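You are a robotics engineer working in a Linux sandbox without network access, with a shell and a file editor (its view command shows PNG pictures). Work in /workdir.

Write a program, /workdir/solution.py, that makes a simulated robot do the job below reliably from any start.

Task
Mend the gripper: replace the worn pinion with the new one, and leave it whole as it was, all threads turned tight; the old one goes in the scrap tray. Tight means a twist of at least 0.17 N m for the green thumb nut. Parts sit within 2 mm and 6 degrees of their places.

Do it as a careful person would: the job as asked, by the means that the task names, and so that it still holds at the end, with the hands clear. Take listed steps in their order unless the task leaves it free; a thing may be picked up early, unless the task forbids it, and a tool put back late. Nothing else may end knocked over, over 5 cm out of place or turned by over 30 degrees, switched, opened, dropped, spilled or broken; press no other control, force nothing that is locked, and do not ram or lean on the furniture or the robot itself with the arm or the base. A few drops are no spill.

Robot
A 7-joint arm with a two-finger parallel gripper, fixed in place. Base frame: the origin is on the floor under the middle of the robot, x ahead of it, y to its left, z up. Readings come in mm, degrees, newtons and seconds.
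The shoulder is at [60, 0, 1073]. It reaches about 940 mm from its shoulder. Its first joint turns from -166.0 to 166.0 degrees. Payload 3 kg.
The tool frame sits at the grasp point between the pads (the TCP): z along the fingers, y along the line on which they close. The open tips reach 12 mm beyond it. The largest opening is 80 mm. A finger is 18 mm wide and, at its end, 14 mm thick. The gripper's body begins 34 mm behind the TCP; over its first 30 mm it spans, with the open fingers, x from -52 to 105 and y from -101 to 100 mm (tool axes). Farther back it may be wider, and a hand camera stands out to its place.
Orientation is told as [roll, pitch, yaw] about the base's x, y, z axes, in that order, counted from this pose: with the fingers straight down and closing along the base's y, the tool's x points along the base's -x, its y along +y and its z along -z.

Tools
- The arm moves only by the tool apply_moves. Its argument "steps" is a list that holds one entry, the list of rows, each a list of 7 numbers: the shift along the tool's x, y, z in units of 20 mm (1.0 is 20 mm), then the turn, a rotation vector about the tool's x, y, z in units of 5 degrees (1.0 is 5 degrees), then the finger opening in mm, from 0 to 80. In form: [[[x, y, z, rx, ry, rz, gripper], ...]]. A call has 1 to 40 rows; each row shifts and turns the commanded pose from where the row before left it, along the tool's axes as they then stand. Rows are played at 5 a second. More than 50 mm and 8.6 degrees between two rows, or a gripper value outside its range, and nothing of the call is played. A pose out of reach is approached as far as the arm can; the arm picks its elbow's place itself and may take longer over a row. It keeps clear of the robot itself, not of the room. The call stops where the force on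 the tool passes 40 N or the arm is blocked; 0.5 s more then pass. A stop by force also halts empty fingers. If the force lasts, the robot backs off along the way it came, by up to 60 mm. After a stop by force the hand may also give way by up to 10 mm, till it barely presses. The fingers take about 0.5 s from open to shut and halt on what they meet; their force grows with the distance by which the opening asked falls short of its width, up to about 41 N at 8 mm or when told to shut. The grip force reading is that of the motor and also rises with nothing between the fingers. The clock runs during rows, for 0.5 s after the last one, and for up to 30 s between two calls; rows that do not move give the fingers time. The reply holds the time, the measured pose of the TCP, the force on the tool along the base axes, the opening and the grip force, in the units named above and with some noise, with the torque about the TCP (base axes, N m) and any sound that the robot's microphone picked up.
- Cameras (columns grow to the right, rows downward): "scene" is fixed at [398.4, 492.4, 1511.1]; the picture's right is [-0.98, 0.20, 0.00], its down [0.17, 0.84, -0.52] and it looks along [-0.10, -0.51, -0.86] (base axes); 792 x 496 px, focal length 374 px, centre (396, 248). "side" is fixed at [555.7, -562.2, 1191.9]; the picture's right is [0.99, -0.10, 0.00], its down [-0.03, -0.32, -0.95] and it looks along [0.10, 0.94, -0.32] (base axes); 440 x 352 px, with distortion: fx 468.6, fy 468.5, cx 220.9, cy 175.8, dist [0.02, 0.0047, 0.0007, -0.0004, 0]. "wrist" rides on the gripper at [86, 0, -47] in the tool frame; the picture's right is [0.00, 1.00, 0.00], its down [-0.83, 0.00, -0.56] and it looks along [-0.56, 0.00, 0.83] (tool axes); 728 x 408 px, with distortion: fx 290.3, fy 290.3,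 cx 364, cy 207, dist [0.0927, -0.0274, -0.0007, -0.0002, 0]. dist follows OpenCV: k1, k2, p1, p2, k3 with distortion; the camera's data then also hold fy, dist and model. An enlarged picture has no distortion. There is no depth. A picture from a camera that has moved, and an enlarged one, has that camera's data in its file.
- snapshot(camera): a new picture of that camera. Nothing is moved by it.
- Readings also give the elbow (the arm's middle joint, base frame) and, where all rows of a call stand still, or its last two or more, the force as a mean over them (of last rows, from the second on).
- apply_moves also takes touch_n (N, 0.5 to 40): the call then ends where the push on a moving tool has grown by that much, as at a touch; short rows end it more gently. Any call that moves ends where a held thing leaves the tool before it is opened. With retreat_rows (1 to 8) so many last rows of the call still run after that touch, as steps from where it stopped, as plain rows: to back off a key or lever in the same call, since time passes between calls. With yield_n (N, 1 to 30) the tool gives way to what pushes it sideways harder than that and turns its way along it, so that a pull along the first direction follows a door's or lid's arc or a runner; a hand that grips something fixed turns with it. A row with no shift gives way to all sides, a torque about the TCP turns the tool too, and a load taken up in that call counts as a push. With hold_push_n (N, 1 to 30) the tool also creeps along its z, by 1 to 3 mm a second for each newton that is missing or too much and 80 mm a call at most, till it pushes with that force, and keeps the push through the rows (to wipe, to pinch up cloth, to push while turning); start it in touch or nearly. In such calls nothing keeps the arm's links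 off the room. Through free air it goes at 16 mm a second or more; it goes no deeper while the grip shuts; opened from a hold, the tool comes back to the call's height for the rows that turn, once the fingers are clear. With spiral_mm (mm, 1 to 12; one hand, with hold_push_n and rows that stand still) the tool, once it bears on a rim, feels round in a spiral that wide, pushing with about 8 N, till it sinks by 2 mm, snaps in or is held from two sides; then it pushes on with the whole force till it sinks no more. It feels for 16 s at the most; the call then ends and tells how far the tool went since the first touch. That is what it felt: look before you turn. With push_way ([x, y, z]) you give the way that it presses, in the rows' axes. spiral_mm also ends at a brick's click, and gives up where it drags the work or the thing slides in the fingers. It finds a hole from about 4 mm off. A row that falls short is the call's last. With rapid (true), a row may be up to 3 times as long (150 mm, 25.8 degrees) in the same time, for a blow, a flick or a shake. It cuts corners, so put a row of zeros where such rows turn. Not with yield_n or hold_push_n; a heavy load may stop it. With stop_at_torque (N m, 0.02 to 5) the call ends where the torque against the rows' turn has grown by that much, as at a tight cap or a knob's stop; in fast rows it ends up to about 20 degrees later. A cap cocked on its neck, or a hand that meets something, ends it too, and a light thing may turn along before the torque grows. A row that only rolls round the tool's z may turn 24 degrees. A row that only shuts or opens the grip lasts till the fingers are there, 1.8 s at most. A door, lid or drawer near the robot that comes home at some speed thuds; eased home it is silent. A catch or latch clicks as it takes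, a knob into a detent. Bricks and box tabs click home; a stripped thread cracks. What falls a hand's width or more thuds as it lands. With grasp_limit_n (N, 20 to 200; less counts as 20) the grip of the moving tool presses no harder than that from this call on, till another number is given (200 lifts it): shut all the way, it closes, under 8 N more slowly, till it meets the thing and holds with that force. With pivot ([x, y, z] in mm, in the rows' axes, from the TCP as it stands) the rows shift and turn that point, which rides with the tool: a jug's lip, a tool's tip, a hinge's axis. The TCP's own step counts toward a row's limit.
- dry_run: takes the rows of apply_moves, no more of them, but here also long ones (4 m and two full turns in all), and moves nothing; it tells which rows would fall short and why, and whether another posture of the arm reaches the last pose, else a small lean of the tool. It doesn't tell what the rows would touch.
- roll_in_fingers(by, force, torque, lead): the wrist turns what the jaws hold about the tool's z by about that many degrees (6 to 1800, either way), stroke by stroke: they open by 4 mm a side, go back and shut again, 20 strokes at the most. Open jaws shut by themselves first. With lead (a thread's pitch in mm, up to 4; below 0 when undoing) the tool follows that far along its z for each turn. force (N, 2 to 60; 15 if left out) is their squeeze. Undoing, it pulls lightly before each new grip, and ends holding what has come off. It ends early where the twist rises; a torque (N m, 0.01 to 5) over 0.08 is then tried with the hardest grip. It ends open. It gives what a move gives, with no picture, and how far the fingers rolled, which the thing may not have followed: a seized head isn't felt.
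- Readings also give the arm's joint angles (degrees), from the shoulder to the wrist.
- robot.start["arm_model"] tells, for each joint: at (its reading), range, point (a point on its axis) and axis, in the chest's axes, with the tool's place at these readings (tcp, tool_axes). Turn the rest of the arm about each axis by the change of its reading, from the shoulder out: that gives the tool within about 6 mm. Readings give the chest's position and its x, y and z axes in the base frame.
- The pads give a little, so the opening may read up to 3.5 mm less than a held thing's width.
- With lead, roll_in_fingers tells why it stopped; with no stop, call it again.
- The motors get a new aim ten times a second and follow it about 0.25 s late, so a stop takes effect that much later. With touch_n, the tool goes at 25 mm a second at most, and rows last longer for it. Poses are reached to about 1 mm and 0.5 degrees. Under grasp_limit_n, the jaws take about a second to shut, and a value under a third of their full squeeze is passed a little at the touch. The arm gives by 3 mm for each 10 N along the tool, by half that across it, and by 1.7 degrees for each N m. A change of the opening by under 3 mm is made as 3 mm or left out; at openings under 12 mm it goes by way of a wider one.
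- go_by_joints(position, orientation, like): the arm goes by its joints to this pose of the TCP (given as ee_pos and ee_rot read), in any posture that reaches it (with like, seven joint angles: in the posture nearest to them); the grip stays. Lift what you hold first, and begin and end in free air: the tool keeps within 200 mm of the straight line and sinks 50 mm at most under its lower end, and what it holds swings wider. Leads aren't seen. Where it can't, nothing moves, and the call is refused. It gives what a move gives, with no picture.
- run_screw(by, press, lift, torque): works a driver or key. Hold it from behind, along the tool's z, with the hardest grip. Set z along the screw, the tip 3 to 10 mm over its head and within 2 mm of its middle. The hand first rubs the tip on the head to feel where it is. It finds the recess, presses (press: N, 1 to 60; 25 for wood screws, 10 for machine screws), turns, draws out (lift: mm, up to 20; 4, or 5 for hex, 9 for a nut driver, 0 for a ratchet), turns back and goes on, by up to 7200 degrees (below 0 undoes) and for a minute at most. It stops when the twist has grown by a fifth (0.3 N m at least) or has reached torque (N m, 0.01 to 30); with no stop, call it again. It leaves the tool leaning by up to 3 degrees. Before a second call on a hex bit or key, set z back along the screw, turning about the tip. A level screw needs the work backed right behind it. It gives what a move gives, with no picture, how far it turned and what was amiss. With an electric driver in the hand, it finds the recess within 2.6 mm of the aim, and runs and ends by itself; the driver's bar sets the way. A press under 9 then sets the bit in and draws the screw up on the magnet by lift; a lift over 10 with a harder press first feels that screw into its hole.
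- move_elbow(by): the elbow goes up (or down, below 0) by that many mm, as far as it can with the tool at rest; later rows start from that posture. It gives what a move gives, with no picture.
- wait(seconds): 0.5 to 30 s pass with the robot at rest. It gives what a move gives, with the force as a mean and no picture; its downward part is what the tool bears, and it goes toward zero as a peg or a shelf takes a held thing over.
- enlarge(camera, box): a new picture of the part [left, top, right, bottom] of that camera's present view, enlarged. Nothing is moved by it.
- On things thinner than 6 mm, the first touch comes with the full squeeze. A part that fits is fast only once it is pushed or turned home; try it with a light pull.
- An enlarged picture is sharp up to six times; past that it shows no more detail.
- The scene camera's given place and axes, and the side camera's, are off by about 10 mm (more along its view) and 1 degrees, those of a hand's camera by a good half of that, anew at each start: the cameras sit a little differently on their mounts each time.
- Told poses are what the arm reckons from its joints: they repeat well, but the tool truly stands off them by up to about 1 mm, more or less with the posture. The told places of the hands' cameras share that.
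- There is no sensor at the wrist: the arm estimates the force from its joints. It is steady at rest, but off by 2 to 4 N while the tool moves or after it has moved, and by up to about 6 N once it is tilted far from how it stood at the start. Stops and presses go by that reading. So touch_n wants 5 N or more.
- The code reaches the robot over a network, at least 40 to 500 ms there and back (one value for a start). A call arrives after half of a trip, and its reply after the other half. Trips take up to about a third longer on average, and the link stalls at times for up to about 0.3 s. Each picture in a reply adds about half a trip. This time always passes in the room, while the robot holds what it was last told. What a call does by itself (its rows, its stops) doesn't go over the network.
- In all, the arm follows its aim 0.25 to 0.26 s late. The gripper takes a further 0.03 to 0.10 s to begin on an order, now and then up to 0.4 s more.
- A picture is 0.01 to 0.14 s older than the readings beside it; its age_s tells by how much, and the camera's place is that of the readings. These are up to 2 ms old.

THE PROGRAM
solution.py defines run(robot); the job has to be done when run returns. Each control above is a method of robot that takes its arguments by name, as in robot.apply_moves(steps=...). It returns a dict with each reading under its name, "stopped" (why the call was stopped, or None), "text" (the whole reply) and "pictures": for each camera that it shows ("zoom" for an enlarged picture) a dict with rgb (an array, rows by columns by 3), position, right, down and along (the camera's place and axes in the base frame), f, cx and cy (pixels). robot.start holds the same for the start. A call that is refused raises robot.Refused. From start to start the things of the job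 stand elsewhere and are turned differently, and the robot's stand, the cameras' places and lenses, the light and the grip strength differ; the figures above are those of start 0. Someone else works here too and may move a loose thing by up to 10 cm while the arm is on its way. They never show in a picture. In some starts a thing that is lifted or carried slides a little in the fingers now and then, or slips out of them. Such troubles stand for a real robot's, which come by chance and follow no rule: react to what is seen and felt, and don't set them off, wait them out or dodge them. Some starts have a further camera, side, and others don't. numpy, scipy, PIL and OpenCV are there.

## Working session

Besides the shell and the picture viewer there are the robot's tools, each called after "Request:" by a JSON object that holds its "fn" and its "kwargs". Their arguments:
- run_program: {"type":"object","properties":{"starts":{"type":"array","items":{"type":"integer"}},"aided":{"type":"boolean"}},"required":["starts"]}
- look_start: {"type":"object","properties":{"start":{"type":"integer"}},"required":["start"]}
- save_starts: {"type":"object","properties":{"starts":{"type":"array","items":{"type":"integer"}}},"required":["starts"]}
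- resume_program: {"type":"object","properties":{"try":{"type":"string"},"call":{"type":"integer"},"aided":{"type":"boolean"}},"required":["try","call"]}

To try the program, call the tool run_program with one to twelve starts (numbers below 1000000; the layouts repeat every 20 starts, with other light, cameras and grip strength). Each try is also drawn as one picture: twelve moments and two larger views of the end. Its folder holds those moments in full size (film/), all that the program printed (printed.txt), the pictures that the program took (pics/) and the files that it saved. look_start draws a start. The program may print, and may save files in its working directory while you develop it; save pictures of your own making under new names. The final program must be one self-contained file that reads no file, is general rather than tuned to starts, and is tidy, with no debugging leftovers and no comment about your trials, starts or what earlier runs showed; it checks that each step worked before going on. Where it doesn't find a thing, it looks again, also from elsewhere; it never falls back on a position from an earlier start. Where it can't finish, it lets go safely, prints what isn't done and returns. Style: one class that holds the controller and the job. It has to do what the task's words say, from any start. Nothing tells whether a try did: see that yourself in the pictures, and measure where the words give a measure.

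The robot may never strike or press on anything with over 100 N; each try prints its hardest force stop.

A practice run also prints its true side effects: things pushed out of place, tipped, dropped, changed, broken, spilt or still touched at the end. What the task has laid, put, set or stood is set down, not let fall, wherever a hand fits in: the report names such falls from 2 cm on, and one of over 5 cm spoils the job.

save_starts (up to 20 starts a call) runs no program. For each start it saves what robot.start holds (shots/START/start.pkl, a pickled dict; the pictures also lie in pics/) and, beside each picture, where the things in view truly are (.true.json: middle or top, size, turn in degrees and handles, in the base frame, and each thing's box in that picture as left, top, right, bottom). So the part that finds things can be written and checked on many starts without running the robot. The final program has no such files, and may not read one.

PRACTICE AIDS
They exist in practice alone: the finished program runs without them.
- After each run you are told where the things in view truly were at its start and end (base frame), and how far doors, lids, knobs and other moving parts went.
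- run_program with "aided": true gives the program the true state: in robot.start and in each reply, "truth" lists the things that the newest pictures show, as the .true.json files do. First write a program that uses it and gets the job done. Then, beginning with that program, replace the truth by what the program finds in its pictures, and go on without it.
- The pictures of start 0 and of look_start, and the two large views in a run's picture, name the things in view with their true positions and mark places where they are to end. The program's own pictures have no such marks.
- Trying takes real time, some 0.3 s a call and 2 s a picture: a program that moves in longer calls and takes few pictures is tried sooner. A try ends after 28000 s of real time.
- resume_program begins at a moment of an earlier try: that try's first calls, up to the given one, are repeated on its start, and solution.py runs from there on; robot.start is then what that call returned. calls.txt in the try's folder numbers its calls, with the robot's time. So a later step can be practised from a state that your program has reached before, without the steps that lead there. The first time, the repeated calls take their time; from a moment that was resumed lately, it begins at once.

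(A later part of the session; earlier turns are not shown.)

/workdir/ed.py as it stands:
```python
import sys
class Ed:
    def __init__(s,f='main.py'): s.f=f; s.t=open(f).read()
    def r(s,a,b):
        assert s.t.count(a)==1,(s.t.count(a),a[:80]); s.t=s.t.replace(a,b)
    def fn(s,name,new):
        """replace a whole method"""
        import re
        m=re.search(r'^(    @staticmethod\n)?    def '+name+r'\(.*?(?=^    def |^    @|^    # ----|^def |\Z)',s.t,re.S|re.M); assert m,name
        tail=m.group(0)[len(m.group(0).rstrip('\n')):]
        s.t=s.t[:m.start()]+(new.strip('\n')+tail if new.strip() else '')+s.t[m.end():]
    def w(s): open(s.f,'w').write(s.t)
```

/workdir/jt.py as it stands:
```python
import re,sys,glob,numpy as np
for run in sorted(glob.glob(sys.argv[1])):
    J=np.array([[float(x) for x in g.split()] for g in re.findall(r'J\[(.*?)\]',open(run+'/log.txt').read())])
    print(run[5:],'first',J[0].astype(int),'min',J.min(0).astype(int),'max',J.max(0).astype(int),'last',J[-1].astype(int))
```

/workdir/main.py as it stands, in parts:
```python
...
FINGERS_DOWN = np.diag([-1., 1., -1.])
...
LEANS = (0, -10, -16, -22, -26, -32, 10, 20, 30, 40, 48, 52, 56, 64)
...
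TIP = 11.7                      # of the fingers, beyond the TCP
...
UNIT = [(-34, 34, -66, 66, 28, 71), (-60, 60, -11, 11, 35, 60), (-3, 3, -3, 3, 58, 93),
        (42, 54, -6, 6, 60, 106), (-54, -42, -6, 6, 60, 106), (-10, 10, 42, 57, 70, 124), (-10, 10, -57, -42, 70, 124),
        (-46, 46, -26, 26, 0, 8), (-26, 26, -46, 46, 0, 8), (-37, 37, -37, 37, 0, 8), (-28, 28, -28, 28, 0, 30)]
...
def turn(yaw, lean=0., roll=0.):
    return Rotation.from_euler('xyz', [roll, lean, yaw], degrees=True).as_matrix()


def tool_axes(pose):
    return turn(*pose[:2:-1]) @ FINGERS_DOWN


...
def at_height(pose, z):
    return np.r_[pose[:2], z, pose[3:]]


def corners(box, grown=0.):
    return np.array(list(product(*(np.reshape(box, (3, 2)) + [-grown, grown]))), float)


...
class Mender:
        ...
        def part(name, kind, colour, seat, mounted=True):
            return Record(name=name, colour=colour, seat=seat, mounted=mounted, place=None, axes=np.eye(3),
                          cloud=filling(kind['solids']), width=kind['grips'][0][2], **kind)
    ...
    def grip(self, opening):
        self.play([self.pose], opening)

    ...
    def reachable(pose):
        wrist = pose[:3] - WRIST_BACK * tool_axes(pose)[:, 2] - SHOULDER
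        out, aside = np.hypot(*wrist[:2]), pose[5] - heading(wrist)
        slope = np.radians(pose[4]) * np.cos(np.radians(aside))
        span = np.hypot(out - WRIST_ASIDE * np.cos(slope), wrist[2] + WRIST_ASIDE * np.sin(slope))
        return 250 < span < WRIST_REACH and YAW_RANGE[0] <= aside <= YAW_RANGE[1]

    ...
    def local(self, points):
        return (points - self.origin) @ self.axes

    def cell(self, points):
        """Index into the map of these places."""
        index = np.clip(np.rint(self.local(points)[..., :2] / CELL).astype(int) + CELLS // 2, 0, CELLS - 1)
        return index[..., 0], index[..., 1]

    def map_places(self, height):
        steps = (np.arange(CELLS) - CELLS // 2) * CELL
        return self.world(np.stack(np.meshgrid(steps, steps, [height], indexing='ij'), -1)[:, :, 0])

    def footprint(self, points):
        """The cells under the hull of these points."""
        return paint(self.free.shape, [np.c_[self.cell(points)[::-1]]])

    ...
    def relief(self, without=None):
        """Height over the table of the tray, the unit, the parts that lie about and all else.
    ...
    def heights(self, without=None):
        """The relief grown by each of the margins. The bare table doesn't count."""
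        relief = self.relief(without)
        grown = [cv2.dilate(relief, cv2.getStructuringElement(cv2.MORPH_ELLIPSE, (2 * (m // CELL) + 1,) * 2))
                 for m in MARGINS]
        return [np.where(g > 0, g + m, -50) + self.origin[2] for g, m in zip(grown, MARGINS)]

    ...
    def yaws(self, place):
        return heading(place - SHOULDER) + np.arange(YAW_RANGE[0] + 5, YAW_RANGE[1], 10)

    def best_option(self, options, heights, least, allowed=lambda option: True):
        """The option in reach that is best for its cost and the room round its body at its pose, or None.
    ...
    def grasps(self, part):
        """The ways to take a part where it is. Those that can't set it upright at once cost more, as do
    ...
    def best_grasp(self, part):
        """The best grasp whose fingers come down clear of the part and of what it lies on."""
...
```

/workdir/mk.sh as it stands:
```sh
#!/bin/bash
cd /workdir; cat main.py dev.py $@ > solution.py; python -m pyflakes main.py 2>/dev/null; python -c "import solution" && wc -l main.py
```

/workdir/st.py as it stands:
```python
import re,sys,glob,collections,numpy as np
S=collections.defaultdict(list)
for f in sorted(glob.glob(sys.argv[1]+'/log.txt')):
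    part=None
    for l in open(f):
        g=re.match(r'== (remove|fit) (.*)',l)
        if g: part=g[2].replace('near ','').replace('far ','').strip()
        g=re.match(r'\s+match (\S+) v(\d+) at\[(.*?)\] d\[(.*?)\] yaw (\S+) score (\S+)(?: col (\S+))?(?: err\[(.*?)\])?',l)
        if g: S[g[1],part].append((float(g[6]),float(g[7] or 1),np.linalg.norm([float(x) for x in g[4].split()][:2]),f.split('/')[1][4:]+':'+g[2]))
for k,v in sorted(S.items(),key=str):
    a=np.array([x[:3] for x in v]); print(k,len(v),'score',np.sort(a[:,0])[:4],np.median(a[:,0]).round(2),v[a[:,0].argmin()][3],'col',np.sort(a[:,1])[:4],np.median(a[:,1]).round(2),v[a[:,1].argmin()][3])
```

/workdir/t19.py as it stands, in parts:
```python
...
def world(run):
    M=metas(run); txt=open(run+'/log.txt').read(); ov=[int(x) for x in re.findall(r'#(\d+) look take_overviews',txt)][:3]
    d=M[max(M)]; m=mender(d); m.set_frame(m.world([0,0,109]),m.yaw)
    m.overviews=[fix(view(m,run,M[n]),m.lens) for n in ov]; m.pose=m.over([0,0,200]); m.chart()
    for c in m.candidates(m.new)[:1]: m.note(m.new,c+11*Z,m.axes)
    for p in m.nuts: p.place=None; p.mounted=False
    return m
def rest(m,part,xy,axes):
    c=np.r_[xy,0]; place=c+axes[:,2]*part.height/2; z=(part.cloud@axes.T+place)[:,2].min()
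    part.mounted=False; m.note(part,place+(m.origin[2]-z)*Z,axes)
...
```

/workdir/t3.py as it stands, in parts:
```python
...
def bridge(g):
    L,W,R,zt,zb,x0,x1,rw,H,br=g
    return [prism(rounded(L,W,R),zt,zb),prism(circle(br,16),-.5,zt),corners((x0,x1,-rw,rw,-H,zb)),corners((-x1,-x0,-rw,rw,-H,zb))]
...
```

```bash
cd /workdir; python - <<'EOF'
from ed import Ed
e=Ed()
e.r("""            self.reply = self.robot.go_by_joints(position=self.pose[:3].tolist(), orientation=self.pose[3:].tolist(),
                                                 like=[outward, 0, 0, 120, 0, 60, outward - self.pose[5]])
""","""            with suppress(self.robot.Refused):
                self.reply = self.robot.go_by_joints(position=self.pose[:3].tolist(), orientation=self.pose[3:].tolist(),
                                                     like=[outward, 0, 0, 120, 0, 60, outward - self.pose[5]])
""")
e.r("from functools import lru_cache","from contextlib import suppress\nfrom functools import lru_cache")
e.w()
EOF
cat > t21.py <<'EOF'
from t19 import *
def presses(m,part):
    body=m.body(0); cloud=part.cloud@part.axes.T+part.place; top=at_height(cloud.mean(0),cloud[:,2].max())
    for yaw,lean,along,across in product(m.yaws(top),LEANS,(0,-6,6),(0,-14,14)):
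        tool=turn(yaw,lean)@FINGERS_DOWN
        for edge in ([-9*np.sign(lean)] if lean else (0,-9,9)):
            yield Record(cost=abs(lean)/2+2*abs(along)+abs(across)+abs(edge),pose=np.r_[top+turn(yaw)@X*along-tool@[edge,across,TIP],0,lean,yaw],body=body)
run=sys.argv[1]; m=world(run); part=m.nuts[0]; m.bridge.place=m.world(m.bridge.seat); m.bridge.axes=m.axes
for p in (m.collar,m.worn): p.place=m.world(p.seat)
print(m.origin.round(),m.yaw)
for x in (100,90,80,70,60,50,-50,-60,-70,-80,-90):
    row=''
    for y in range(0,-100,-15):
        if m.relief(part)[m.cell(m.world([abs(x)-10,y,0]))]>0 and np.hypot(x,y)<62: row+=' . '; continue
        rest(m,part,m.world([x,y,0])[:2],np.eye(3))
        try: g=m.best_grasp(part); row+=' S ' if g.straight else ' G '
        except RuntimeError:
            b=m.best_option(presses(m,part),m.heights(part),0); row+=f'd{b.pose[4]:.0f}'.ljust(3) if b else ' X '
    print(f'{x:4d}',row,flush=True)
EOF
(OMP_NUM_THREADS=1 python t21.py runs/018_start23 > /tmp/a0.txt 2>&1 &  OMP_NUM_THREADS=1 python t21.py runs/018_start30 > /tmp/a1.txt 2>&1; wait); paste /tmp/a0.txt /tmp/a1.txt
```

```text
[562. 364. 720.] 45.04262168446794	[668. 329. 720.] 44.95363073126734
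 100  X  X  X  X d64d64 G 	 100  X  X  X  X d10 G  G 
  90  X  X  X  X d64 G  G 	  90  X  X  X d0 d0 d10 G 
  80  X  X  X  X d64 G  G 	  80  X  X  X  X  G  G  G 
  70  X  X  X  X d64 G  G 	  70  X  X  X  X d0  G  G 
  60  .  .  X  X d-16 G  G 	  60  .  .  X  X d0  G  G 
  50  .  .  X  X d64 G  G 	  50  .  .  X  X  X  G  G 
 -50  .  .  X  X d64 G  G 	 -50  .  .  X  X  X  G  G 
 -60  .  .  X  X d-32 G  G 	 -60  .  .  X  X  G  G  G 
 -70  X  X  X  G  G d-10 G 	 -70 d56 X  X d-32d0  G  G 
 -80 d-32 X  X  G  G d56 G 	 -80 d52 G  G d-32 G  G d0 
 -90 d48 G  G  G  G  G  G 	 -90 d-32 G  G d0 d0  G d0 
```

```bash
cd /workdir; for f in $(grep -l "slipped\|left the tool\|leaves the tool" runs/0{0,1}*/log.txt runs/021*/log.txt | grep -v "019_\|020_"); do echo "--- $f"; grep -n -m1 -B3 -A0 "TROUBLE.*slipped" $f | cut -c1-260; done 2>/dev/null | head -60; echo; grep -h "TROUBLE" runs/021*/log.txt | sort | uniq -c
```

```text
--- runs/012_start34/log.txt
--- runs/012_start35/log.txt
--- runs/015_start13/log.txt
--- runs/015_start19/log.txt
--- runs/015_start35/log.txt
--- runs/015_start45/log.txt
--- runs/017_start1/log.txt
147-DROP ('bridge', 'off') -1.5 -66.0 177.2
148-#123 258s dropping<travel [-2.4 -90.2 177.0] [-0.1 0.0 134.7] F[-1.0 -0.1 -0.4] Mz0.17 w26.6 g0 
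149-#124 259s dropping<grip [-2.4 -90.3 177.1] [-0.1 0.0 134.7] F[-0.8 -0.1 -0.2] Mz0.17 w0.0 g31 
150:TROUBLE remove bridge it slipped out of the fingers
--- runs/017_start11/log.txt
125-DROP ('far nut', 'off') 51.9 -9.1 135.2
126-#105 228s dropping<travel [60.2 -31.2 135.7] [0.2 -0.1 158.0] F[-0.6 1.9 0.8] Mz-0.1 w28.8 g0 heard: thud
127-#106 229s dropping<grip [60.2 -31.4 135.9] [0.2 0.0 158.0] F[-0.5 1.9 0.8] Mz-0.05 w0.0 g34 
128:TROUBLE remove far nut it slipped out of the fingers
--- runs/017_start12/log.txt
83-DROP ('near nut', 'off') -54.9 8.5 134.9
84-#67 142s dropping<travel [-68.6 26.3 134.8] [0.2 -0.2 -155.0] F[0.1 -0.4 1.4] Mz0.04 w28.6 g0 
85-#68 143s dropping<grip [-68.1 25.6 135.2] [0.0 -0.3 -155.1] F[0.1 -0.3 0.6] Mz0.0 w0.0 g34 heard: thud
86:TROUBLE remove near nut it slipped out of the fingers
--- runs/017_start14/log.txt
125-DROP ('far nut', 'off') 47.7 2.9 149.7
126-#105 229s dropping<travel [45.1 24.7 149.8] [0.1 0.1 -151.9] F[1.6 -1.6 -0.3] Mz-0.11 w28.5 g0 
127-#106 230s dropping<grip [45.1 25.1 149.9] [0.1 0.1 -151.7] F[0.7 -0.7 0.2] Mz-0.01 w0.0 g30 
128:TROUBLE remove far nut it slipped out of the fingers
--- runs/017_start4/log.txt
143-DROP ('bridge', 'off') -16.7 42.0 177.3
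144-#119 240s dropping<travel [-25.2 63.9 178.2] [-0.2 -0.1 133.8] F[0.8 2.1 -2.2] Mz-0.07 w26.6 g0 
145-#120 241s dropping<grip [-25.2 63.9 178.1] [-0.1 -0.1 133.8] F[0.8 2.1 -2.1] Mz-0.07 w0.0 g34 
146:TROUBLE remove bridge it slipped out of the fingers
--- runs/017_start7/log.txt
125-DROP ('far nut', 'off') 59.9 -30.8 134.1
126-#105 249s dropping<travel [68.4 -52.3 134.1] [0.0 -0.1 -155.6] F[-1.3 -0.1 -0.9] Mz-0.12 w28.7 g0 heard: thud
127-#106 250s dropping<grip [68.3 -52.3 133.9] [0.1 0.0 -155.5] F[-1.4 -0.1 -1.0] Mz-0.11 w0.0 g28 
128:TROUBLE remove far nut it slipped out of the fingers
--- runs/017_start9/log.txt
125-DROP ('far nut', 'off') 50.7 -4.2 135.0
126-#105 219s dropping<travel [62.8 -24.7 135.5] [0.2 0.3 -148.0] F[0.2 0.9 -1.5] Mz-0.03 w29.2 g0 heard: thud
127-#106 220s dropping<grip [63.0 -23.8 135.1] [0.2 0.3 -148.1] F[0.9 1.5 -1.8] Mz-0.04 w0.0 g30 
128:TROUBLE remove far nut it slipped out of the fingers

      4 TROUBLE fit new pinion it could not be taken
     12 TROUBLE fit new pinion it was not found
```

```bash
cd /workdir; for f in runs/012_start3[45] runs/015_start{13,19,35,45}; do echo "--- $f"; grep -n -m1 -B2 -A1 "slipped\|left the tool\|leaves the tool" $f/log.txt | cut -c1-300; grep -A12 -m1 "slipped\|left the tool" $f/log.txt | grep -m1 TRUTH | cut -c1-300; done
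```

```text
--- runs/012_start34
31-go 32.5 p[512.4 303.3 890.0] r[0.0 0.0 45.3] F[-0.6 0.3 -0.8] M[0.11 0.0 0.01] w15.6 g42.1 q3 17.3 
32-   REL 1 [-0.2 -0.6 16. ] yaw 111 tilt 0 [513.0, 303.0, 874.0] 15.6
33:go 33.8 p[544.3 318.7 890.1] r[0.1 0.3 68.4] F[-0.6 -0.1 0.3] M[0.09 -0.17 0.17] w0.0 g32.1 q3 19.9 heard: thud stopped in row 3: the held thing left the tool; the commanded pose is now the measured one
34-go 35.6 p[544.1 318.9 890.2] r[0.0 0.2 68.2] F[-0.2 -0.21 0.11] M[0.11 0.0 0.13] w0.0 g32.2 q3 19.9 
   TRUTH pinion [535 320 731] y168 t0 [720 742] ; pinion [633 364 789] y-45 t0 [778 800]
--- runs/012_start35
31-go 33.6 p[456.0 174.5 889.5] r[0.1 0.1 44.9] F[1.2 0.6 -2.3] M[0.02 0.07 -0.1] w4.7 g0.0 q3 -23.2 
32-   REL 1 [ 31.2   7.8 133.6] yaw -103 tilt 91 [428.0, 158.0, 756.0] 4.7
33:go 34.6 p[457.5 176.3 890.7] r[0.1 0.0 45.9] F[-0.2 -0.1 -0.5] M[-0.21 -0.11 0.01] w0.0 g29.2 q3 -23.1 stopped in row 1: the held thing left the tool; the commanded pose is now the measured one
34-go 36.4 p[457.3 176.3 890.6] r[0.1 0.0 45.9] F[-0.42 -0.35 -0.5] M[-0.18 -0.13 0.01] w0.0 g28.8 q3 -23.1 
   TRUTH pinion [408 148 736] y-58 t90 [714 758] ; pinion [562 293 789] y-45 t0 [778 800]
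--- runs/015_start13
135-== lay_aside 
136-#116 291s travel<put_down [0.6 -0.2 179.3] [0.1 0.2 135.1] F[0.5 1.3 -0.3] Mz0.11 w20.5 g39 
137:#117 293s travel<put_down [-115.9 -132.7 178.9] [-0.2 0.0 138.0] F[-0.3 1.5 -0.2] Mz0.16 w0.0 g30 heard: thud stopped in row 6: the held thing left the tool; the commanded pose is now the measured one
138-Traceback (most recent call last):
--- runs/015_start19
290-== thread_on 
291-#218 394s travel<thread_on [-99.8 -100.2 152.3] [0.2 0.0 57.3] F[1.8 0.9 0.7] Mz0.02 w19.2 g40 
292:#219 396s travel<thread_on [-41.0 -42.5 152.5] [0.0 0.0 102.6] F[1.4 0.5 -1.0] Mz0.02 w0.0 g31 heard: thud stopped in row 6: the held thing left the tool; the commanded pose is now the measured one
293-Traceback (most recent call last):
--- runs/015_start35
135-#116 254s feel<lift_off [0.2 -0.5 135.6] [-0.2 -0.1 135.0] F[1.1 0.3 -2.8] Mz0.03 w20.8 g38 
136-== lay_aside 
137:#117 255s travel<put_down [-0.1 -0.1 177.0] [-0.2 -0.1 135.0] F[0.2 0.9 -1.3] Mz0.0 w0.0 g30 stopped in row 3: the held thing left the tool; the commanded pose is now the measured one
138-Traceback (most recent call last):
--- runs/015_start45
313-== thread_on 
314-#227 468s travel<thread_on [-131.1 -3.8 138.0] [-0.1 0.1 44.3] F[0.8 -1.7 -1.3] Mz-0.08 w22.4 g41 
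315:#228 471s travel<thread_on [-89.9 -1.8 137.6] [0.1 0.1 133.3] F[-0.1 -2.1 -0.2] Mz-0.15 w0.0 g32 heard: thud stopped in row 12: the held thing left the tool; the commanded pose is now the measured one
316-Traceback (most recent call last):
```

```bash
cd /workdir; cat > t22.py <<'EOF'
from t19 import *
main.YAW_RANGE=(-110,205)
run=sys.argv[1]; m=world(run); part=m.nuts[0]; m.bridge.place=m.world(m.bridge.seat); m.bridge.axes=m.axes
for p in (m.collar,m.worn): p.place=m.world(p.seat)
print(m.origin.round(),round(m.yaw))
P=m.map_places(0); L=m.local(P); roof=np.full(m.free.shape,500.)
for b in UNIT: roof=np.minimum(roof,np.where(m.footprint(m.world(corners(b))),b[4],500))
roof=cv2.erode(np.float32(roof),np.ones((3,3))); roof=np.where(roof<500,roof-2,0)+m.origin[2]
def slanted(m,part):
    H=m.heights(part)[0]; cloud = part.cloud @ part.axes.T + part.place; best=None
    for g in sorted(m.grasps(part),key=lambda g:g.cost):
        if not m.reachable(g.pose): continue
        axes=tool_axes(g.pose)
        if min((m.hand @ axes[2]).min() - 3, (g.body @ axes[2]).min() - 1) < m.origin[2] - g.pose[2]: continue
        ok=True
        for body,backs in ((g.body[::17],(0,)),(g.body,(0,10,20,30,40))):
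            for back in backs:
                pts=body@axes.T+g.pose[:3]-back*axes[:,2]; c=m.cell(pts)
                if not ((H[c]<=pts[:,2])|((pts[:,2]<roof[c])&(back<40))).all(): ok=False; break
            if not ok: break
        if not ok: continue
        x,y,z=((cloud-g.pose[:3])@axes).T
        if ((abs(x) < 10) & (z < TIP + .5) & (z > -40) & ((abs(y) > g.grip[2] / 2 + 3) | (z < -31))).any(): continue
        return g
for x in (100,85,70,55,-55,-70,-85):
    row=''
    for y in range(60,-61,-20):
        if abs(x)<60 and abs(y)<20: row+='   .  '; continue
        rest(m,part,m.world([x,y,0])[:2],np.eye(3))
        try: g=m.best_grasp(part); row+='   S  ' if g.straight else '   G  '
        except RuntimeError:
            b=slanted(m,part); row+=f'{b.pose[4]:.0f}/{b.pose[5]-m.yaw:.0f}'.ljust(7) if b else '   X  '
    print(f'{x:4d}',row,flush=True)
EOF
(OMP_NUM_THREADS=1 python t22.py runs/018_start23 > /tmp/a0.txt 2>&1 &  OMP_NUM_THREADS=1 python t22.py runs/018_start30 > /tmp/a1.txt 2>&1; wait); cat /tmp/a0.txt /tmp/a1.txt
```

```text
Still running in the background as job /tmp/bash_jobs.1000/47f5c7d45de6 (pid 7246).
```

```bash
cat /tmp/a0.txt /tmp/a1.txt
```

```text
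[562. 364. 720.] 45
 100    X     X     X     X     X     X     X  
  85    X     X     X     X     X     X     X  
  70    X     X     X     X     X     X     X  
  55    X     X     X     .     X     X     X  
 -55    G     X     X     .     X     X     X  
 -70    G     G     X     X     X     X     X  
 -85    G     G     X     X     G     G     G  
[668. 329. 720.] 45
 100    X     X     X     X     X     X     G  
  85    X     X     X     X     X     X     X  
  70    X     X     X     X     X     X     X  
  55    X     X     X     .     X     X     X  
 -55    G     G     X     .     X     X     G  
 -70    G     G     G     X     X     X     X  
 -85    G     G     G     X     G     X  -22/31 
```

```bash
cd /workdir; ./mk.sh
```

```text
1271 main.py
```

Request:
{"fn": "run_program", "kwargs": {"starts": [53,54,55,60,13,19,34,35,45,62,63,64], "aided": true}}

```text
start 53: the program ran to its end; ended at 892 s after 432 calls; force stops 0; side effects: none; picture: runs/023_start53/film.png
truly, at the start (base frame, mm): gripper jaw middle [646.0, 362.0, 811.0], turned -45.0 degrees; gripper jaw middle [620.0, 367.0, 811.0], turned 135.0 degrees; pinion middle [536.0, 390.0, 731.0], turned -163.0 degrees; brass collar middle [633.0, 364.0, 804.0], turned -45.0 degrees; gripper bridge middle [633.0, 364.0, 810.0], turned -45.0 degrees; green thumb nut middle [599.0, 330.0, 822.0], turned -45.0 degrees; green thumb nut middle [667.0, 398.0, 822.0], turned -45.0 degrees; worn pinion middle [633.0, 364.0, 789.0], turned -45.0 degrees; scrap top [803.0, 223.0, 724.0], turned -45.0 degrees; USB cable connector middle [699.0, -53.0, 723.0], turned -135.0 degrees; USB cable connector middle [775.0, -46.0, 723.0], turned 45.0 degrees; USB cable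 middle [778.0, -56.0, 722.0]
truly, at the end (base frame, mm): gripper jaw middle [646.0, 362.0, 811.0], turned -45.0 degrees; gripper jaw middle [620.0, 367.0, 811.0], turned 135.0 degrees; pinion middle [633.0, 364.0, 789.0], turned -46.0 degrees; brass collar middle [633.0, 364.0, 804.0], turned -45.0 degrees; gripper bridge middle [633.0, 364.0, 810.0], turned -45.0 degrees; green thumb nut middle [599.0, 330.0, 822.0], turned -15.0 degrees; green thumb nut middle [667.0, 398.0, 822.0], turned -13.0 degrees; worn pinion middle [808.0, 221.0, 735.0], turned -107.0 degrees; scrap top [803.0, 223.0, 724.0], turned -45.0 degrees; gripper leaflet middle [721.0, 566.0, 853.0], turned -42.0 degrees; scrap tray middle [803.0, 223.0, 734.0], turned -45.0 degrees
The gripper is mended.
END calls 432 t 892 cpu 108

start 54: the program ran to its end; ended at 768 s after 382 calls; force stops 0; side effects: none; picture: runs/023_start54/film.png
truly, at the start (base frame, mm): gripper jaw middle [646.0, 362.0, 811.0], turned -45.0 degrees; gripper jaw middle [620.0, 366.0, 811.0], turned 135.0 degrees; pinion middle [512.0, 305.0, 731.0], turned 157.0 degrees; gripper bridge middle [633.0, 364.0, 810.0], turned -45.0 degrees; green thumb nut middle [599.0, 330.0, 822.0], turned -45.0 degrees; green thumb nut middle [667.0, 398.0, 822.0], turned -45.0 degrees; worn pinion middle [633.0, 364.0, 789.0], turned -45.0 degrees; scrap top [803.0, 223.0, 724.0], turned -45.0 degrees
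truly, at the end (base frame, mm): gripper jaw middle [646.0, 362.0, 811.0], turned -45.0 degrees; gripper jaw middle [620.0, 366.0, 811.0], turned 135.0 degrees; pinion middle [633.0, 364.0, 789.0], turned -122.0 degrees; gripper bridge middle [633.0, 364.0, 810.0], turned -45.0 degrees; green thumb nut middle [599.0, 330.0, 822.0], turned -12.0 degrees; green thumb nut middle [667.0, 398.0, 822.0], turned 166.0 degrees; worn pinion middle [807.0, 221.0, 735.0], turned -48.0 degrees; scrap top [803.0, 223.0, 724.0], turned -45.0 degrees; gripper leaflet middle [830.0, 489.0, 853.0], turned -33.0 degrees; scrap tray middle [803.0, 223.0, 734.0], turned -45.0 degrees
The gripper is mended.
END calls 382 t 768 cpu 57

start 55: the program ran to its end; ended at 738 s after 345 calls; force stops 0; side effects: none; picture: runs/023_start55/film.png
truly, at the start (base frame, mm): gripper jaw middle [575.0, 291.0, 811.0], turned -45.0 degrees; gripper jaw middle [549.0, 296.0, 811.0], turned 135.0 degrees; pinion middle [455.0, 175.0, 731.0], turned 8.0 degrees; gripper bridge middle [562.0, 293.0, 810.0], turned -45.0 degrees; green thumb nut middle [528.0, 260.0, 822.0], turned -45.0 degrees; green thumb nut middle [596.0, 327.0, 822.0], turned -45.0 degrees; worn pinion middle [562.0, 293.0, 789.0], turned -45.0 degrees; scrap top [651.0, 350.0, 724.0], turned 149.0 degrees; USB cable connector middle [629.0, -124.0, 723.0], turned -135.0 degrees; USB cable connector middle [704.0, -116.0, 723.0], turned 45.0 degrees; USB cable middle [707.0, -127.0, 722.0]
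truly, at the end (base frame, mm): gripper jaw middle [575.0, 291.0, 811.0], turned -45.0 degrees; gripper jaw middle [549.0, 296.0, 811.0], turned 135.0 degrees; pinion middle [562.0, 293.0, 789.0], turned 109.0 degrees; gripper bridge middle [563.0, 293.0, 810.0], turned -45.0 degrees; green thumb nut middle [528.0, 260.0, 822.0], turned 10.0 degrees; green thumb nut middle [596.0, 327.0, 822.0], turned -15.0 degrees; worn pinion middle [658.0, 360.0, 735.0], turned -121.0 degrees; scrap top [652.0, 350.0, 724.0], turned 149.0 degrees; scrap tray middle [652.0, 350.0, 734.0], turned 149.0 degrees; gripper leaflet middle [698.0, 549.0, 853.0], turned -48.0 degrees
The gripper is mended.
END calls 345 t 738 cpu 47

start 60: the program ran to its end; ended at 823 s after 421 calls; force stops 0; side effects: none; picture: runs/023_start60/film.png
truly, at the start (base frame, mm): gripper jaw middle [752.0, 327.0, 811.0], turned -45.0 degrees; gripper jaw middle [726.0, 331.0, 811.0], turned 135.0 degrees; pinion middle [619.0, 256.0, 731.0], turned 42.0 degrees; gripper bridge middle [739.0, 329.0, 810.0], turned -45.0 degrees; green thumb nut middle [705.0, 295.0, 822.0], turned -45.0 degrees; green thumb nut middle [773.0, 363.0, 822.0], turned -45.0 degrees; worn pinion middle [739.0, 329.0, 789.0], turned -45.0 degrees; scrap top [909.0, 187.0, 724.0], turned -45.0 degrees
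truly, at the end (base frame, mm): gripper jaw middle [752.0, 327.0, 811.0], turned -45.0 degrees; gripper jaw middle [726.0, 331.0, 811.0], turned 135.0 degrees; pinion middle [739.0, 329.0, 789.0], turned 135.0 degrees; gripper bridge middle [739.0, 329.0, 810.0], turned -45.0 degrees; green thumb nut middle [705.0, 295.0, 822.0], turned 35.0 degrees; green thumb nut middle [773.0, 363.0, 822.0], turned 70.0 degrees; worn pinion middle [897.0, 188.0, 735.0], turned -154.0 degrees; scrap top [909.0, 187.0, 724.0], turned -45.0 degrees; gripper leaflet middle [935.0, 566.0, 853.0], turned -61.0 degrees; scrap tray middle [909.0, 187.0, 734.0], turned -45.0 degrees
Trouble with the far nut: it slipped out of the fingers.
The gripper is mended.
END calls 421 t 823 cpu 64

start 13: the program ran to its end; ended at 835 s after 354 calls; force stops 0; side effects: none; picture: runs/023_start13/film.png
truly, at the start (base frame, mm): gripper jaw middle [646.0, 362.0, 811.0], turned -45.0 degrees; gripper jaw middle [620.0, 367.0, 811.0], turned 135.0 degrees; pinion middle [536.0, 390.0, 731.0], turned -163.0 degrees; brass collar middle [633.0, 364.0, 804.0], turned -45.0 degrees; gripper bridge middle [633.0, 364.0, 810.0], turned -45.0 degrees; green thumb nut middle [599.0, 330.0, 822.0], turned -45.0 degrees; green thumb nut middle [667.0, 398.0, 822.0], turned -45.0 degrees; worn pinion middle [633.0, 364.0, 789.0], turned -45.0 degrees; scrap top [803.0, 223.0, 724.0], turned -45.0 degrees
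truly, at the end (base frame, mm): gripper jaw middle [646.0, 362.0, 811.0], turned -45.0 degrees; gripper jaw middle [620.0, 367.0, 811.0], turned 135.0 degrees; pinion middle [633.0, 364.0, 789.0], turned -44.0 degrees; brass collar middle [633.0, 364.0, 804.0], turned -30.0 degrees; gripper bridge middle [633.0, 364.0, 810.0], turned -45.0 degrees; green thumb nut middle [599.0, 330.0, 822.0], turned -16.0 degrees; green thumb nut middle [667.0, 398.0, 822.0], turned -17.0 degrees; worn pinion middle [803.0, 225.0, 735.0], turned -108.0 degrees; scrap top [803.0, 223.0, 724.0], turned -45.0 degrees; gripper leaflet middle [721.0, 566.0, 853.0], turned -42.0 degrees; scrap tray middle [803.0, 223.0, 734.0], turned -45.0 degrees
The gripper is mended.
END calls 354 t 835 cpu 45

start 19: the program ran to its end; ended at 760 s after 412 calls; force stops 0; side effects: none; picture: runs/023_start19/film.png
truly, at the start (base frame, mm): gripper jaw middle [646.0, 433.0, 811.0], turned -45.0 degrees; gripper jaw middle [620.0, 437.0, 811.0], turned 135.0 degrees; pinion middle [524.0, 626.0, 731.0], turned -91.0 degrees; gripper bridge middle [633.0, 435.0, 810.0], turned -45.0 degrees; green thumb nut middle [599.0, 401.0, 822.0], turned -45.0 degrees; green thumb nut middle [667.0, 469.0, 822.0], turned -45.0 degrees; worn pinion middle [633.0, 435.0, 789.0], turned -45.0 degrees; scrap top [803.0, 293.0, 724.0], turned -45.0 degrees
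truly, at the end (base frame, mm): gripper jaw middle [646.0, 433.0, 811.0], turned -45.0 degrees; gripper jaw middle [620.0, 437.0, 811.0], turned 135.0 degrees; pinion middle [633.0, 435.0, 789.0], turned 57.0 degrees; gripper bridge middle [632.0, 434.0, 810.0], turned -46.0 degrees; green thumb nut middle [599.0, 401.0, 822.0], turned 163.0 degrees; green thumb nut middle [667.0, 469.0, 822.0], turned -14.0 degrees; worn pinion middle [799.0, 293.0, 735.0], turned -113.0 degrees; scrap top [803.0, 293.0, 724.0], turned -45.0 degrees; gripper leaflet middle [877.0, 562.0, 853.0], turned -43.0 degrees; scrap tray middle [803.0, 293.0, 734.0], turned -45.0 degrees
The gripper is mended.
END calls 412 t 760 cpu 57

start 34: the program ran to its end; ended at 686 s after 346 calls; force stops 0; side effects: none; picture: runs/023_start34/film.png
truly, at the start (base frame, mm): gripper jaw middle [646.0, 362.0, 811.0], turned -45.0 degrees; gripper jaw middle [620.0, 367.0, 811.0], turned 135.0 degrees; pinion middle [512.0, 305.0, 731.0], turned 157.0 degrees; gripper bridge middle [633.0, 364.0, 810.0], turned -45.0 degrees; green thumb nut middle [599.0, 330.0, 822.0], turned -45.0 degrees; green thumb nut middle [667.0, 398.0, 822.0], turned -45.0 degrees; worn pinion middle [633.0, 364.0, 789.0], turned -45.0 degrees; scrap top [803.0, 223.0, 724.0], turned -45.0 degrees; USB cable connector middle [699.0, -53.0, 723.0], turned -135.0 degrees; USB cable connector middle [775.0, -46.0, 723.0], turned 45.0 degrees; USB cable middle [778.0, -56.0, 722.0]
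truly, at the end (base frame, mm): gripper jaw middle [646.0, 362.0, 811.0], turned -45.0 degrees; gripper jaw middle [620.0, 367.0, 811.0], turned 135.0 degrees; pinion middle [633.0, 364.0, 789.0], turned -121.0 degrees; gripper bridge middle [633.0, 364.0, 810.0], turned -45.0 degrees; green thumb nut middle [599.0, 330.0, 822.0], turned 2.0 degrees; green thumb nut middle [667.0, 398.0, 822.0], turned 163.0 degrees; worn pinion middle [808.0, 222.0, 735.0], turned -107.0 degrees; scrap top [803.0, 223.0, 724.0], turned -45.0 degrees; gripper leaflet middle [830.0, 489.0, 853.0], turned -33.0 degrees; scrap tray middle [803.0, 223.0, 734.0], turned -45.0 degrees
The gripper is mended.
END calls 346 t 686 cpu 42

start 35: the program ran to its end; ended at 761 s after 381 calls; force stops 0; side effects: none; picture: runs/023_start35/film.png
truly, at the start (base frame, mm): gripper jaw middle [575.0, 291.0, 811.0], turned -45.0 degrees; gripper jaw middle [549.0, 296.0, 811.0], turned 135.0 degrees; pinion middle [455.0, 175.0, 731.0], turned 8.0 degrees; brass collar middle [562.0, 293.0, 804.0], turned -45.0 degrees; gripper bridge middle [562.0, 293.0, 810.0], turned -45.0 degrees; green thumb nut middle [528.0, 260.0, 822.0], turned -45.0 degrees; green thumb nut middle [596.0, 327.0, 822.0], turned -45.0 degrees; worn pinion middle [562.0, 293.0, 789.0], turned -45.0 degrees; scrap top [651.0, 350.0, 724.0], turned 149.0 degrees
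truly, at the end (base frame, mm): gripper jaw middle [575.0, 291.0, 811.0], turned -45.0 degrees; gripper jaw middle [549.0, 296.0, 811.0], turned 135.0 degrees; pinion middle [562.0, 294.0, 789.0], turned 108.0 degrees; brass collar middle [562.0, 293.0, 804.0], turned -55.0 degrees; gripper bridge middle [563.0, 294.0, 810.0], turned -45.0 degrees; green thumb nut middle [528.0, 260.0, 822.0], turned 7.0 degrees; green thumb nut middle [596.0, 327.0, 822.0], turned -13.0 degrees; worn pinion middle [657.0, 361.0, 735.0], turned -120.0 degrees; scrap top [652.0, 351.0, 724.0], turned 149.0 degrees; scrap tray middle [652.0, 351.0, 734.0], turned 149.0 degrees; gripper leaflet middle [698.0, 549.0, 853.0], turned -48.0 degrees
The gripper is mended.
END calls 381 t 761 cpu 59

start 45: the program ran to its end; ended at 822 s after 367 calls; force stops 0; side effects: none; picture: runs/023_start45/film.png
truly, at the start (base frame, mm): gripper jaw middle [611.0, 397.0, 811.0], turned -45.0 degrees; gripper jaw middle [584.0, 402.0, 811.0], turned 135.0 degrees; pinion middle [610.0, 190.0, 731.0], turned 158.0 degrees; brass collar middle [597.0, 400.0, 804.0], turned -45.0 degrees; gripper bridge middle [597.0, 400.0, 810.0], turned -45.0 degrees; green thumb nut middle [563.0, 366.0, 822.0], turned -45.0 degrees; green thumb nut middle [631.0, 434.0, 822.0], turned -45.0 degrees; worn pinion middle [597.0, 400.0, 789.0], turned -45.0 degrees; scrap top [767.0, 258.0, 724.0], turned -45.0 degrees
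truly, at the end (base frame, mm): gripper jaw middle [611.0, 397.0, 811.0], turned -45.0 degrees; gripper jaw middle [584.0, 402.0, 811.0], turned 135.0 degrees; pinion middle [598.0, 400.0, 789.0], turned -173.0 degrees; brass collar middle [598.0, 400.0, 804.0], turned -1.0 degrees; gripper bridge middle [598.0, 400.0, 810.0], turned -45.0 degrees; green thumb nut middle [563.0, 366.0, 822.0], turned -11.0 degrees; green thumb nut middle [631.0, 434.0, 822.0], turned -22.0 degrees; worn pinion middle [766.0, 260.0, 735.0], turned -114.0 degrees; scrap top [767.0, 258.0, 724.0], turned -45.0 degrees; gripper leaflet middle [700.0, 566.0, 853.0], turned -40.0 degrees; scrap tray middle [767.0, 258.0, 734.0], turned -45.0 degrees
The gripper is mended.
END calls 367 t 822 cpu 97

start 62: the program ran to its end; ended at 687 s after 362 calls; force stops 0; side effects: none; picture: runs/023_start62/film.png
truly, at the start (base frame, mm): gripper jaw middle [563.0, -251.0, 811.0], turned -90.0 degrees; gripper jaw middle [547.0, -229.0, 811.0], turned 90.0 degrees; pinion middle [648.0, -331.0, 731.0], turned -71.0 degrees; brass collar middle [555.0, -240.0, 804.0], turned -90.0 degrees; gripper bridge middle [555.0, -240.0, 810.0], turned -90.0 degrees; green thumb nut middle [507.0, -240.0, 822.0], turned -90.0 degrees; green thumb nut middle [603.0, -240.0, 822.0], turned -90.0 degrees; worn pinion middle [555.0, -240.0, 789.0], turned -90.0 degrees; scrap top [435.0, -198.0, 724.0], turned 36.0 degrees; scrap tray middle [435.0, -198.0, 734.0], turned 36.0 degrees
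truly, at the end (base frame, mm): gripper jaw middle [563.0, -251.0, 811.0], turned -90.0 degrees; gripper jaw middle [547.0, -229.0, 811.0], turned 90.0 degrees; pinion middle [555.0, -240.0, 789.0], turned -90.0 degrees; brass collar middle [555.0, -240.0, 804.0], turned -95.0 degrees; gripper bridge middle [556.0, -240.0, 810.0], turned -90.0 degrees; green thumb nut middle [507.0, -240.0, 822.0], turned -64.0 degrees; green thumb nut middle [603.0, -240.0, 822.0], turned -63.0 degrees; worn pinion middle [433.0, -200.0, 735.0], turned -56.0 degrees; scrap top [435.0, -198.0, 724.0], turned 36.0 degrees; scrap tray middle [435.0, -198.0, 734.0], turned 36.0 degrees; gripper leaflet middle [875.0, -261.0, 853.0], turned -98.0 degrees
The gripper is mended.
END calls 362 t 686 cpu 44

start 63: the program ran to its end; ended at 757 s after 354 calls; force stops 0; side effects: none; picture: runs/023_start63/film.png
truly, at the start (base frame, mm): gripper jaw middle [575.0, 362.0, 811.0], turned -45.0 degrees; gripper jaw middle [549.0, 367.0, 811.0], turned 135.0 degrees; pinion middle [514.0, 511.0, 731.0], turned 136.0 degrees; gripper bridge middle [562.0, 364.0, 810.0], turned -45.0 degrees; green thumb nut middle [528.0, 330.0, 822.0], turned -45.0 degrees; green thumb nut middle [596.0, 398.0, 822.0], turned -45.0 degrees; worn pinion middle [562.0, 364.0, 789.0], turned -45.0 degrees; scrap top [493.0, 251.0, 724.0], turned 3.0 degrees; scrap tray middle [493.0, 251.0, 734.0], turned 3.0 degrees
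truly, at the end (base frame, mm): gripper jaw middle [575.0, 362.0, 811.0], turned -45.0 degrees; gripper jaw middle [549.0, 367.0, 811.0], turned 135.0 degrees; pinion middle [562.0, 364.0, 789.0], turned -147.0 degrees; gripper bridge middle [562.0, 365.0, 810.0], turned -45.0 degrees; green thumb nut middle [528.0, 330.0, 822.0], turned -28.0 degrees; green thumb nut middle [596.0, 398.0, 822.0], turned 159.0 degrees; worn pinion middle [494.0, 251.0, 735.0], turned -84.0 degrees; scrap top [493.0, 251.0, 724.0], turned 3.0 degrees; gripper leaflet middle [648.0, 599.0, 853.0], turned -45.0 degrees; scrap tray middle [493.0, 251.0, 734.0], turned 3.0 degrees
The gripper is mended.
END calls 354 t 756 cpu 41

start 64: the program ran to its end; ended at 794 s after 381 calls; force stops 0; side effects: none; picture: runs/023_start64/film.png
truly, at the start (base frame, mm): gripper jaw middle [646.0, 220.0, 811.0], turned -45.0 degrees; gripper jaw middle [620.0, 225.0, 811.0], turned 135.0 degrees; pinion middle [746.0, 169.0, 731.0], turned 63.0 degrees; gripper bridge middle [633.0, 223.0, 810.0], turned -45.0 degrees; green thumb nut middle [599.0, 189.0, 822.0], turned -45.0 degrees; green thumb nut middle [667.0, 257.0, 822.0], turned -45.0 degrees; worn pinion middle [633.0, 223.0, 789.0], turned -45.0 degrees; scrap top [803.0, 81.0, 724.0], turned -45.0 degrees
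truly, at the end (base frame, mm): gripper jaw middle [646.0, 220.0, 811.0], turned -45.0 degrees; gripper jaw middle [620.0, 225.0, 811.0], turned 135.0 degrees; pinion middle [633.0, 223.0, 789.0], turned 84.0 degrees; gripper bridge middle [633.0, 223.0, 810.0], turned -45.0 degrees; green thumb nut middle [599.0, 189.0, 822.0], turned -114.0 degrees; green thumb nut middle [667.0, 257.0, 822.0], turned -17.0 degrees; worn pinion middle [802.0, 85.0, 735.0], turned -108.0 degrees; scrap top [803.0, 81.0, 724.0], turned -45.0 degrees; scrap tray middle [803.0, 81.0, 734.0], turned -45.0 degrees; gripper leaflet middle [923.0, 399.0, 853.0], turned -26.0 degrees
The gripper is mended.
END calls 381 t 794 cpu 56
```

```bash
cd /workdir; cp main.py old/main_v4.py; python st.py 'runs/023_*'; grep -oh "heard: [a-z]*" runs/02[13]_*/log.txt | sort | uniq -c; for r in runs/023_*; do echo -n "${r:9} "; grep "tighten<" $r/log.txt | grep -o "Mz[-0-9.]*" | sed 's/Mz//' | awk '{a[NR]=$1} END{for(i=1;i<=NR;i++) if (a[i]>0.17) printf "%s ",a[i]; else if (a[i-1]>0.17) printf "| "; print ""}'; done; python jt.py 'runs/023_*' | cut -c1-150
```

```text
('check_hold', 'bridge') 24 score [0.64 0.64 0.67 0.68] 0.72 start34:210 col [0.78 0.79 0.79 0.8 ] 0.86 start62:212
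('check_hold', 'collar') 24 score [0.48 0.5  0.5  0.51] 0.6 start34:191 col [0.48 0.62 0.63 0.71] 0.84 start19:133
('check_hold', 'new pinion') 12 score [0.31 0.34 0.34 0.35] 0.37 start19:167 col [0.53 0.61 0.66 0.67] 0.7 start55:169
('check_hold', 'nut') 48 score [0.36 0.37 0.37 0.41] 0.46 start34:68 col [0.92 0.92 0.93 0.93] 0.95 start55:289
('inspect', 'bridge') 14 score [0.03 0.56 0.59 0.6 ] 0.63 start53:222 col [0.   0.91 0.92 0.92] 0.93 start53:222
('inspect', 'collar') 14 score [0.02 0.34 0.36 0.36] 0.39 start54:193 col [0.   0.84 0.85 0.85] 0.86 start54:193
('inspect', 'new pinion') 16 score [0.02 0.57 0.57 0.57] 0.6 start45:167 col [0.   0.86 0.86 0.86] 0.88 start45:167
('inspect', 'nut') 32 score [0.02 0.02 0.03 0.41] 0.45 start35:293 col [0.   0.   0.   0.87] 0.89 start19:227
('jaw_places', 'new pinion') 48 score [0.51 0.52 0.53 0.53] 0.63 start13:191 col [1. 1. 1. 1.] 1.0 start13:155
('jaw_places', 'nut') 24 score [0.52 0.52 0.53 0.54] 0.62 start13:351 col [1. 1. 1. 1.] 1.0 start13:351
('jaw_places', None) 24 score [0.51 0.52 0.53 0.54] 0.62 start13:34 col [1. 1. 1. 1.] 1.0 start13:34
('look_at_seat', 'bridge') 12 score [0.51 0.54 0.54 0.56] 0.64 start35:217 col [0.94 0.95 0.95 0.95] 0.96 start55:216
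('look_at_seat', 'collar') 12 score [0.56 0.56 0.56 0.57] 0.59 start13:210 col [0.82 0.83 0.83 0.83] 0.84 start19:197
('look_at_seat', 'new pinion') 12 score [0.43 0.44 0.45 0.46] 0.46 start54:180 col [0.88 0.89 0.9  0.91] 0.92 start54:180
('look_at_seat', 'nut') 26 score [0.08 0.1  0.41 0.41] 0.44 start60:308 col [0.   0.   0.94 0.94] 0.95 start60:304
('pick', 'bridge') 13 score [0.02 0.4  0.42 0.47] 0.51 start53:219 col [0.08 0.82 0.83 0.86] 0.92 start53:219
('pick', 'collar') 13 score [0.05 0.32 0.39 0.39] 0.52 start54:190 col [0.   0.85 0.89 0.89] 0.9 start54:190
('pick', 'new pinion') 13 score [0.05 0.35 0.36 0.37] 0.38 start45:164 col [0.   0.34 0.51 0.54] 0.76 start45:164
('pick', 'nut') 28 score [0.04 0.05 0.07 0.45] 0.5 start64:227 col [0.   0.   0.   0.96] 0.98 start19:224
      1 heard: thud
start13 0.32 0.4 0.46 | 0.28 0.56 | 0.34 0.33 
start19 0.24 0.34 | 0.3 0.43 | 0.2 0.31 | 0.21 | 0.44 0.22 | 0.3 0.2 0.31 0.26 0.3 0.19 | 0.38 0.35 0.35 0.37 0.25 | 0.26 0.32 0.18 0.31 0.35 | 0.27 0.41 0.43 0.41 | 0.26 0.43 
start34 0.41 0.23 | 0.31 0.21 0.23 
start35 0.37 0.4 | 0.19 | 0.26 0.2 0.42 0.26 0.34 | 0.38 
start45 0.26 | 
start53 0.33 0.31 0.19 0.23 | 0.34 0.47 0.39 0.28 | 0.29 0.7 0.38 | 0.4 | 0.28 0.54 0.43 0.43 0.19 0.24 | 0.18 0.41 0.41 0.19 0.3 0.42 0.19 0.38 0.53 0.35 0.23 0.23 | 0.3 0.77 0.5 
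start54 0.36 0.23 0.32 | 0.22 | 0.37 | 0.36 0.44 0.34 
start55 0.21 0.3 | 0.38 0.19 | 0.18 
start60 0.28 0.42 0.36 0.27 0.2 0.26 0.23 0.43 0.28 0.31 0.31 0.18 | 0.25 0.45 0.32 0.26 | 0.34 0.36 
start62 0.44 0.24 | 0.29 0.45 0.35 | 0.37 0.23 | 0.37 0.58 0.28 | 0.23 | 0.37 0.3 0.32 
start63 0.2 0.25 | 0.26 0.24 | 0.33 0.27 | 0.29 0.48 0.38 0.34 
start64 0.21 | 0.47 0.2 | 0.27 0.24 
023_start13 first [ 49 -23   0 134   0  70  49] min [  11  -28  -49   49  -21    0 -177] max [106  70  22 144  36  82  80] last [ 43  28 -13  88   7  
023_start19 first [ 50 -20   1 131   0  69  50] min [  -5  -28  -35   38  -35   24 -177] max [ 68  80  36 139  32  87  90] last [32 36  8 74 -5 70 -5]
023_start34 first [ -4 -17  -1 128   0  69  -5] min [  -9  -28  -10   48  -44   21 -166] max [ 43  72  45 139  10  81  93] last [21 28 15 87 -8 66 -8]
023_start35 first [ 40 -23   2 134   1  70  42] min [  -9  -28  -37   77  -42    8 -176] max [ 67  57  44 150  28  79  90] last [ 12  11  20 113  -4  
023_start45 first [ 48 -21   2 132   1  69  49] min [  -4  -28  -37   61  -35   20 -174] max [ 70  63  36 139  31  80  87] last [29 26  9 90 -4 64 -5]
023_start53 first [  0 -19  -1 130   0  69  -1] min [ -29  -28  -35   48  -46  -18 -164] max [ 76  72  50 147  18  84  94] last [19 28 17 88 -9 65 -7]
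023_start54 first [-13 -32  -1 140   0  71 -13] min [ -25  -32  -10   52  -44   21 -165] max [ 41  73  47 140  11  80  93] last [20 28 15 88 -8 65 -8]
023_start55 first [ -5 -16  -1 127   0  69  -6] min [ -21  -28   -6   76  -52   10 -161] max [ 36  60  55 150   4  72  98] last [  8  11  24 113  -6  
023_start60 first [ 24 -12   1 122   0  69  24] min [  -5  -28  -27   25  -46   19 -179] max [ 46  84  37 139  26  87  92] last [ 23  45   5  58  -4  
023_start62 first [ 10 -33   0 142   0  72  10] min [ -60  -33  -51   78  -29    7 -182] max [ 25  54  34 156  37  76  84] last [-28   5   3 120   0  
023_start63 first [ 38 -23   1 133   0  70  39] min [ -10  -28  -32   66  -43   16 -171] max [ 67  64  46 139  25  78  92] last [ 21  18  17 104  -6  
023_start64 first [ 66 -37   2 144   1  73  68] min [ -36  -37  -43   41  -48   12 -166] max [ 81  72  48 151  24  78  92] last [  4  16  20 106  -6  
```

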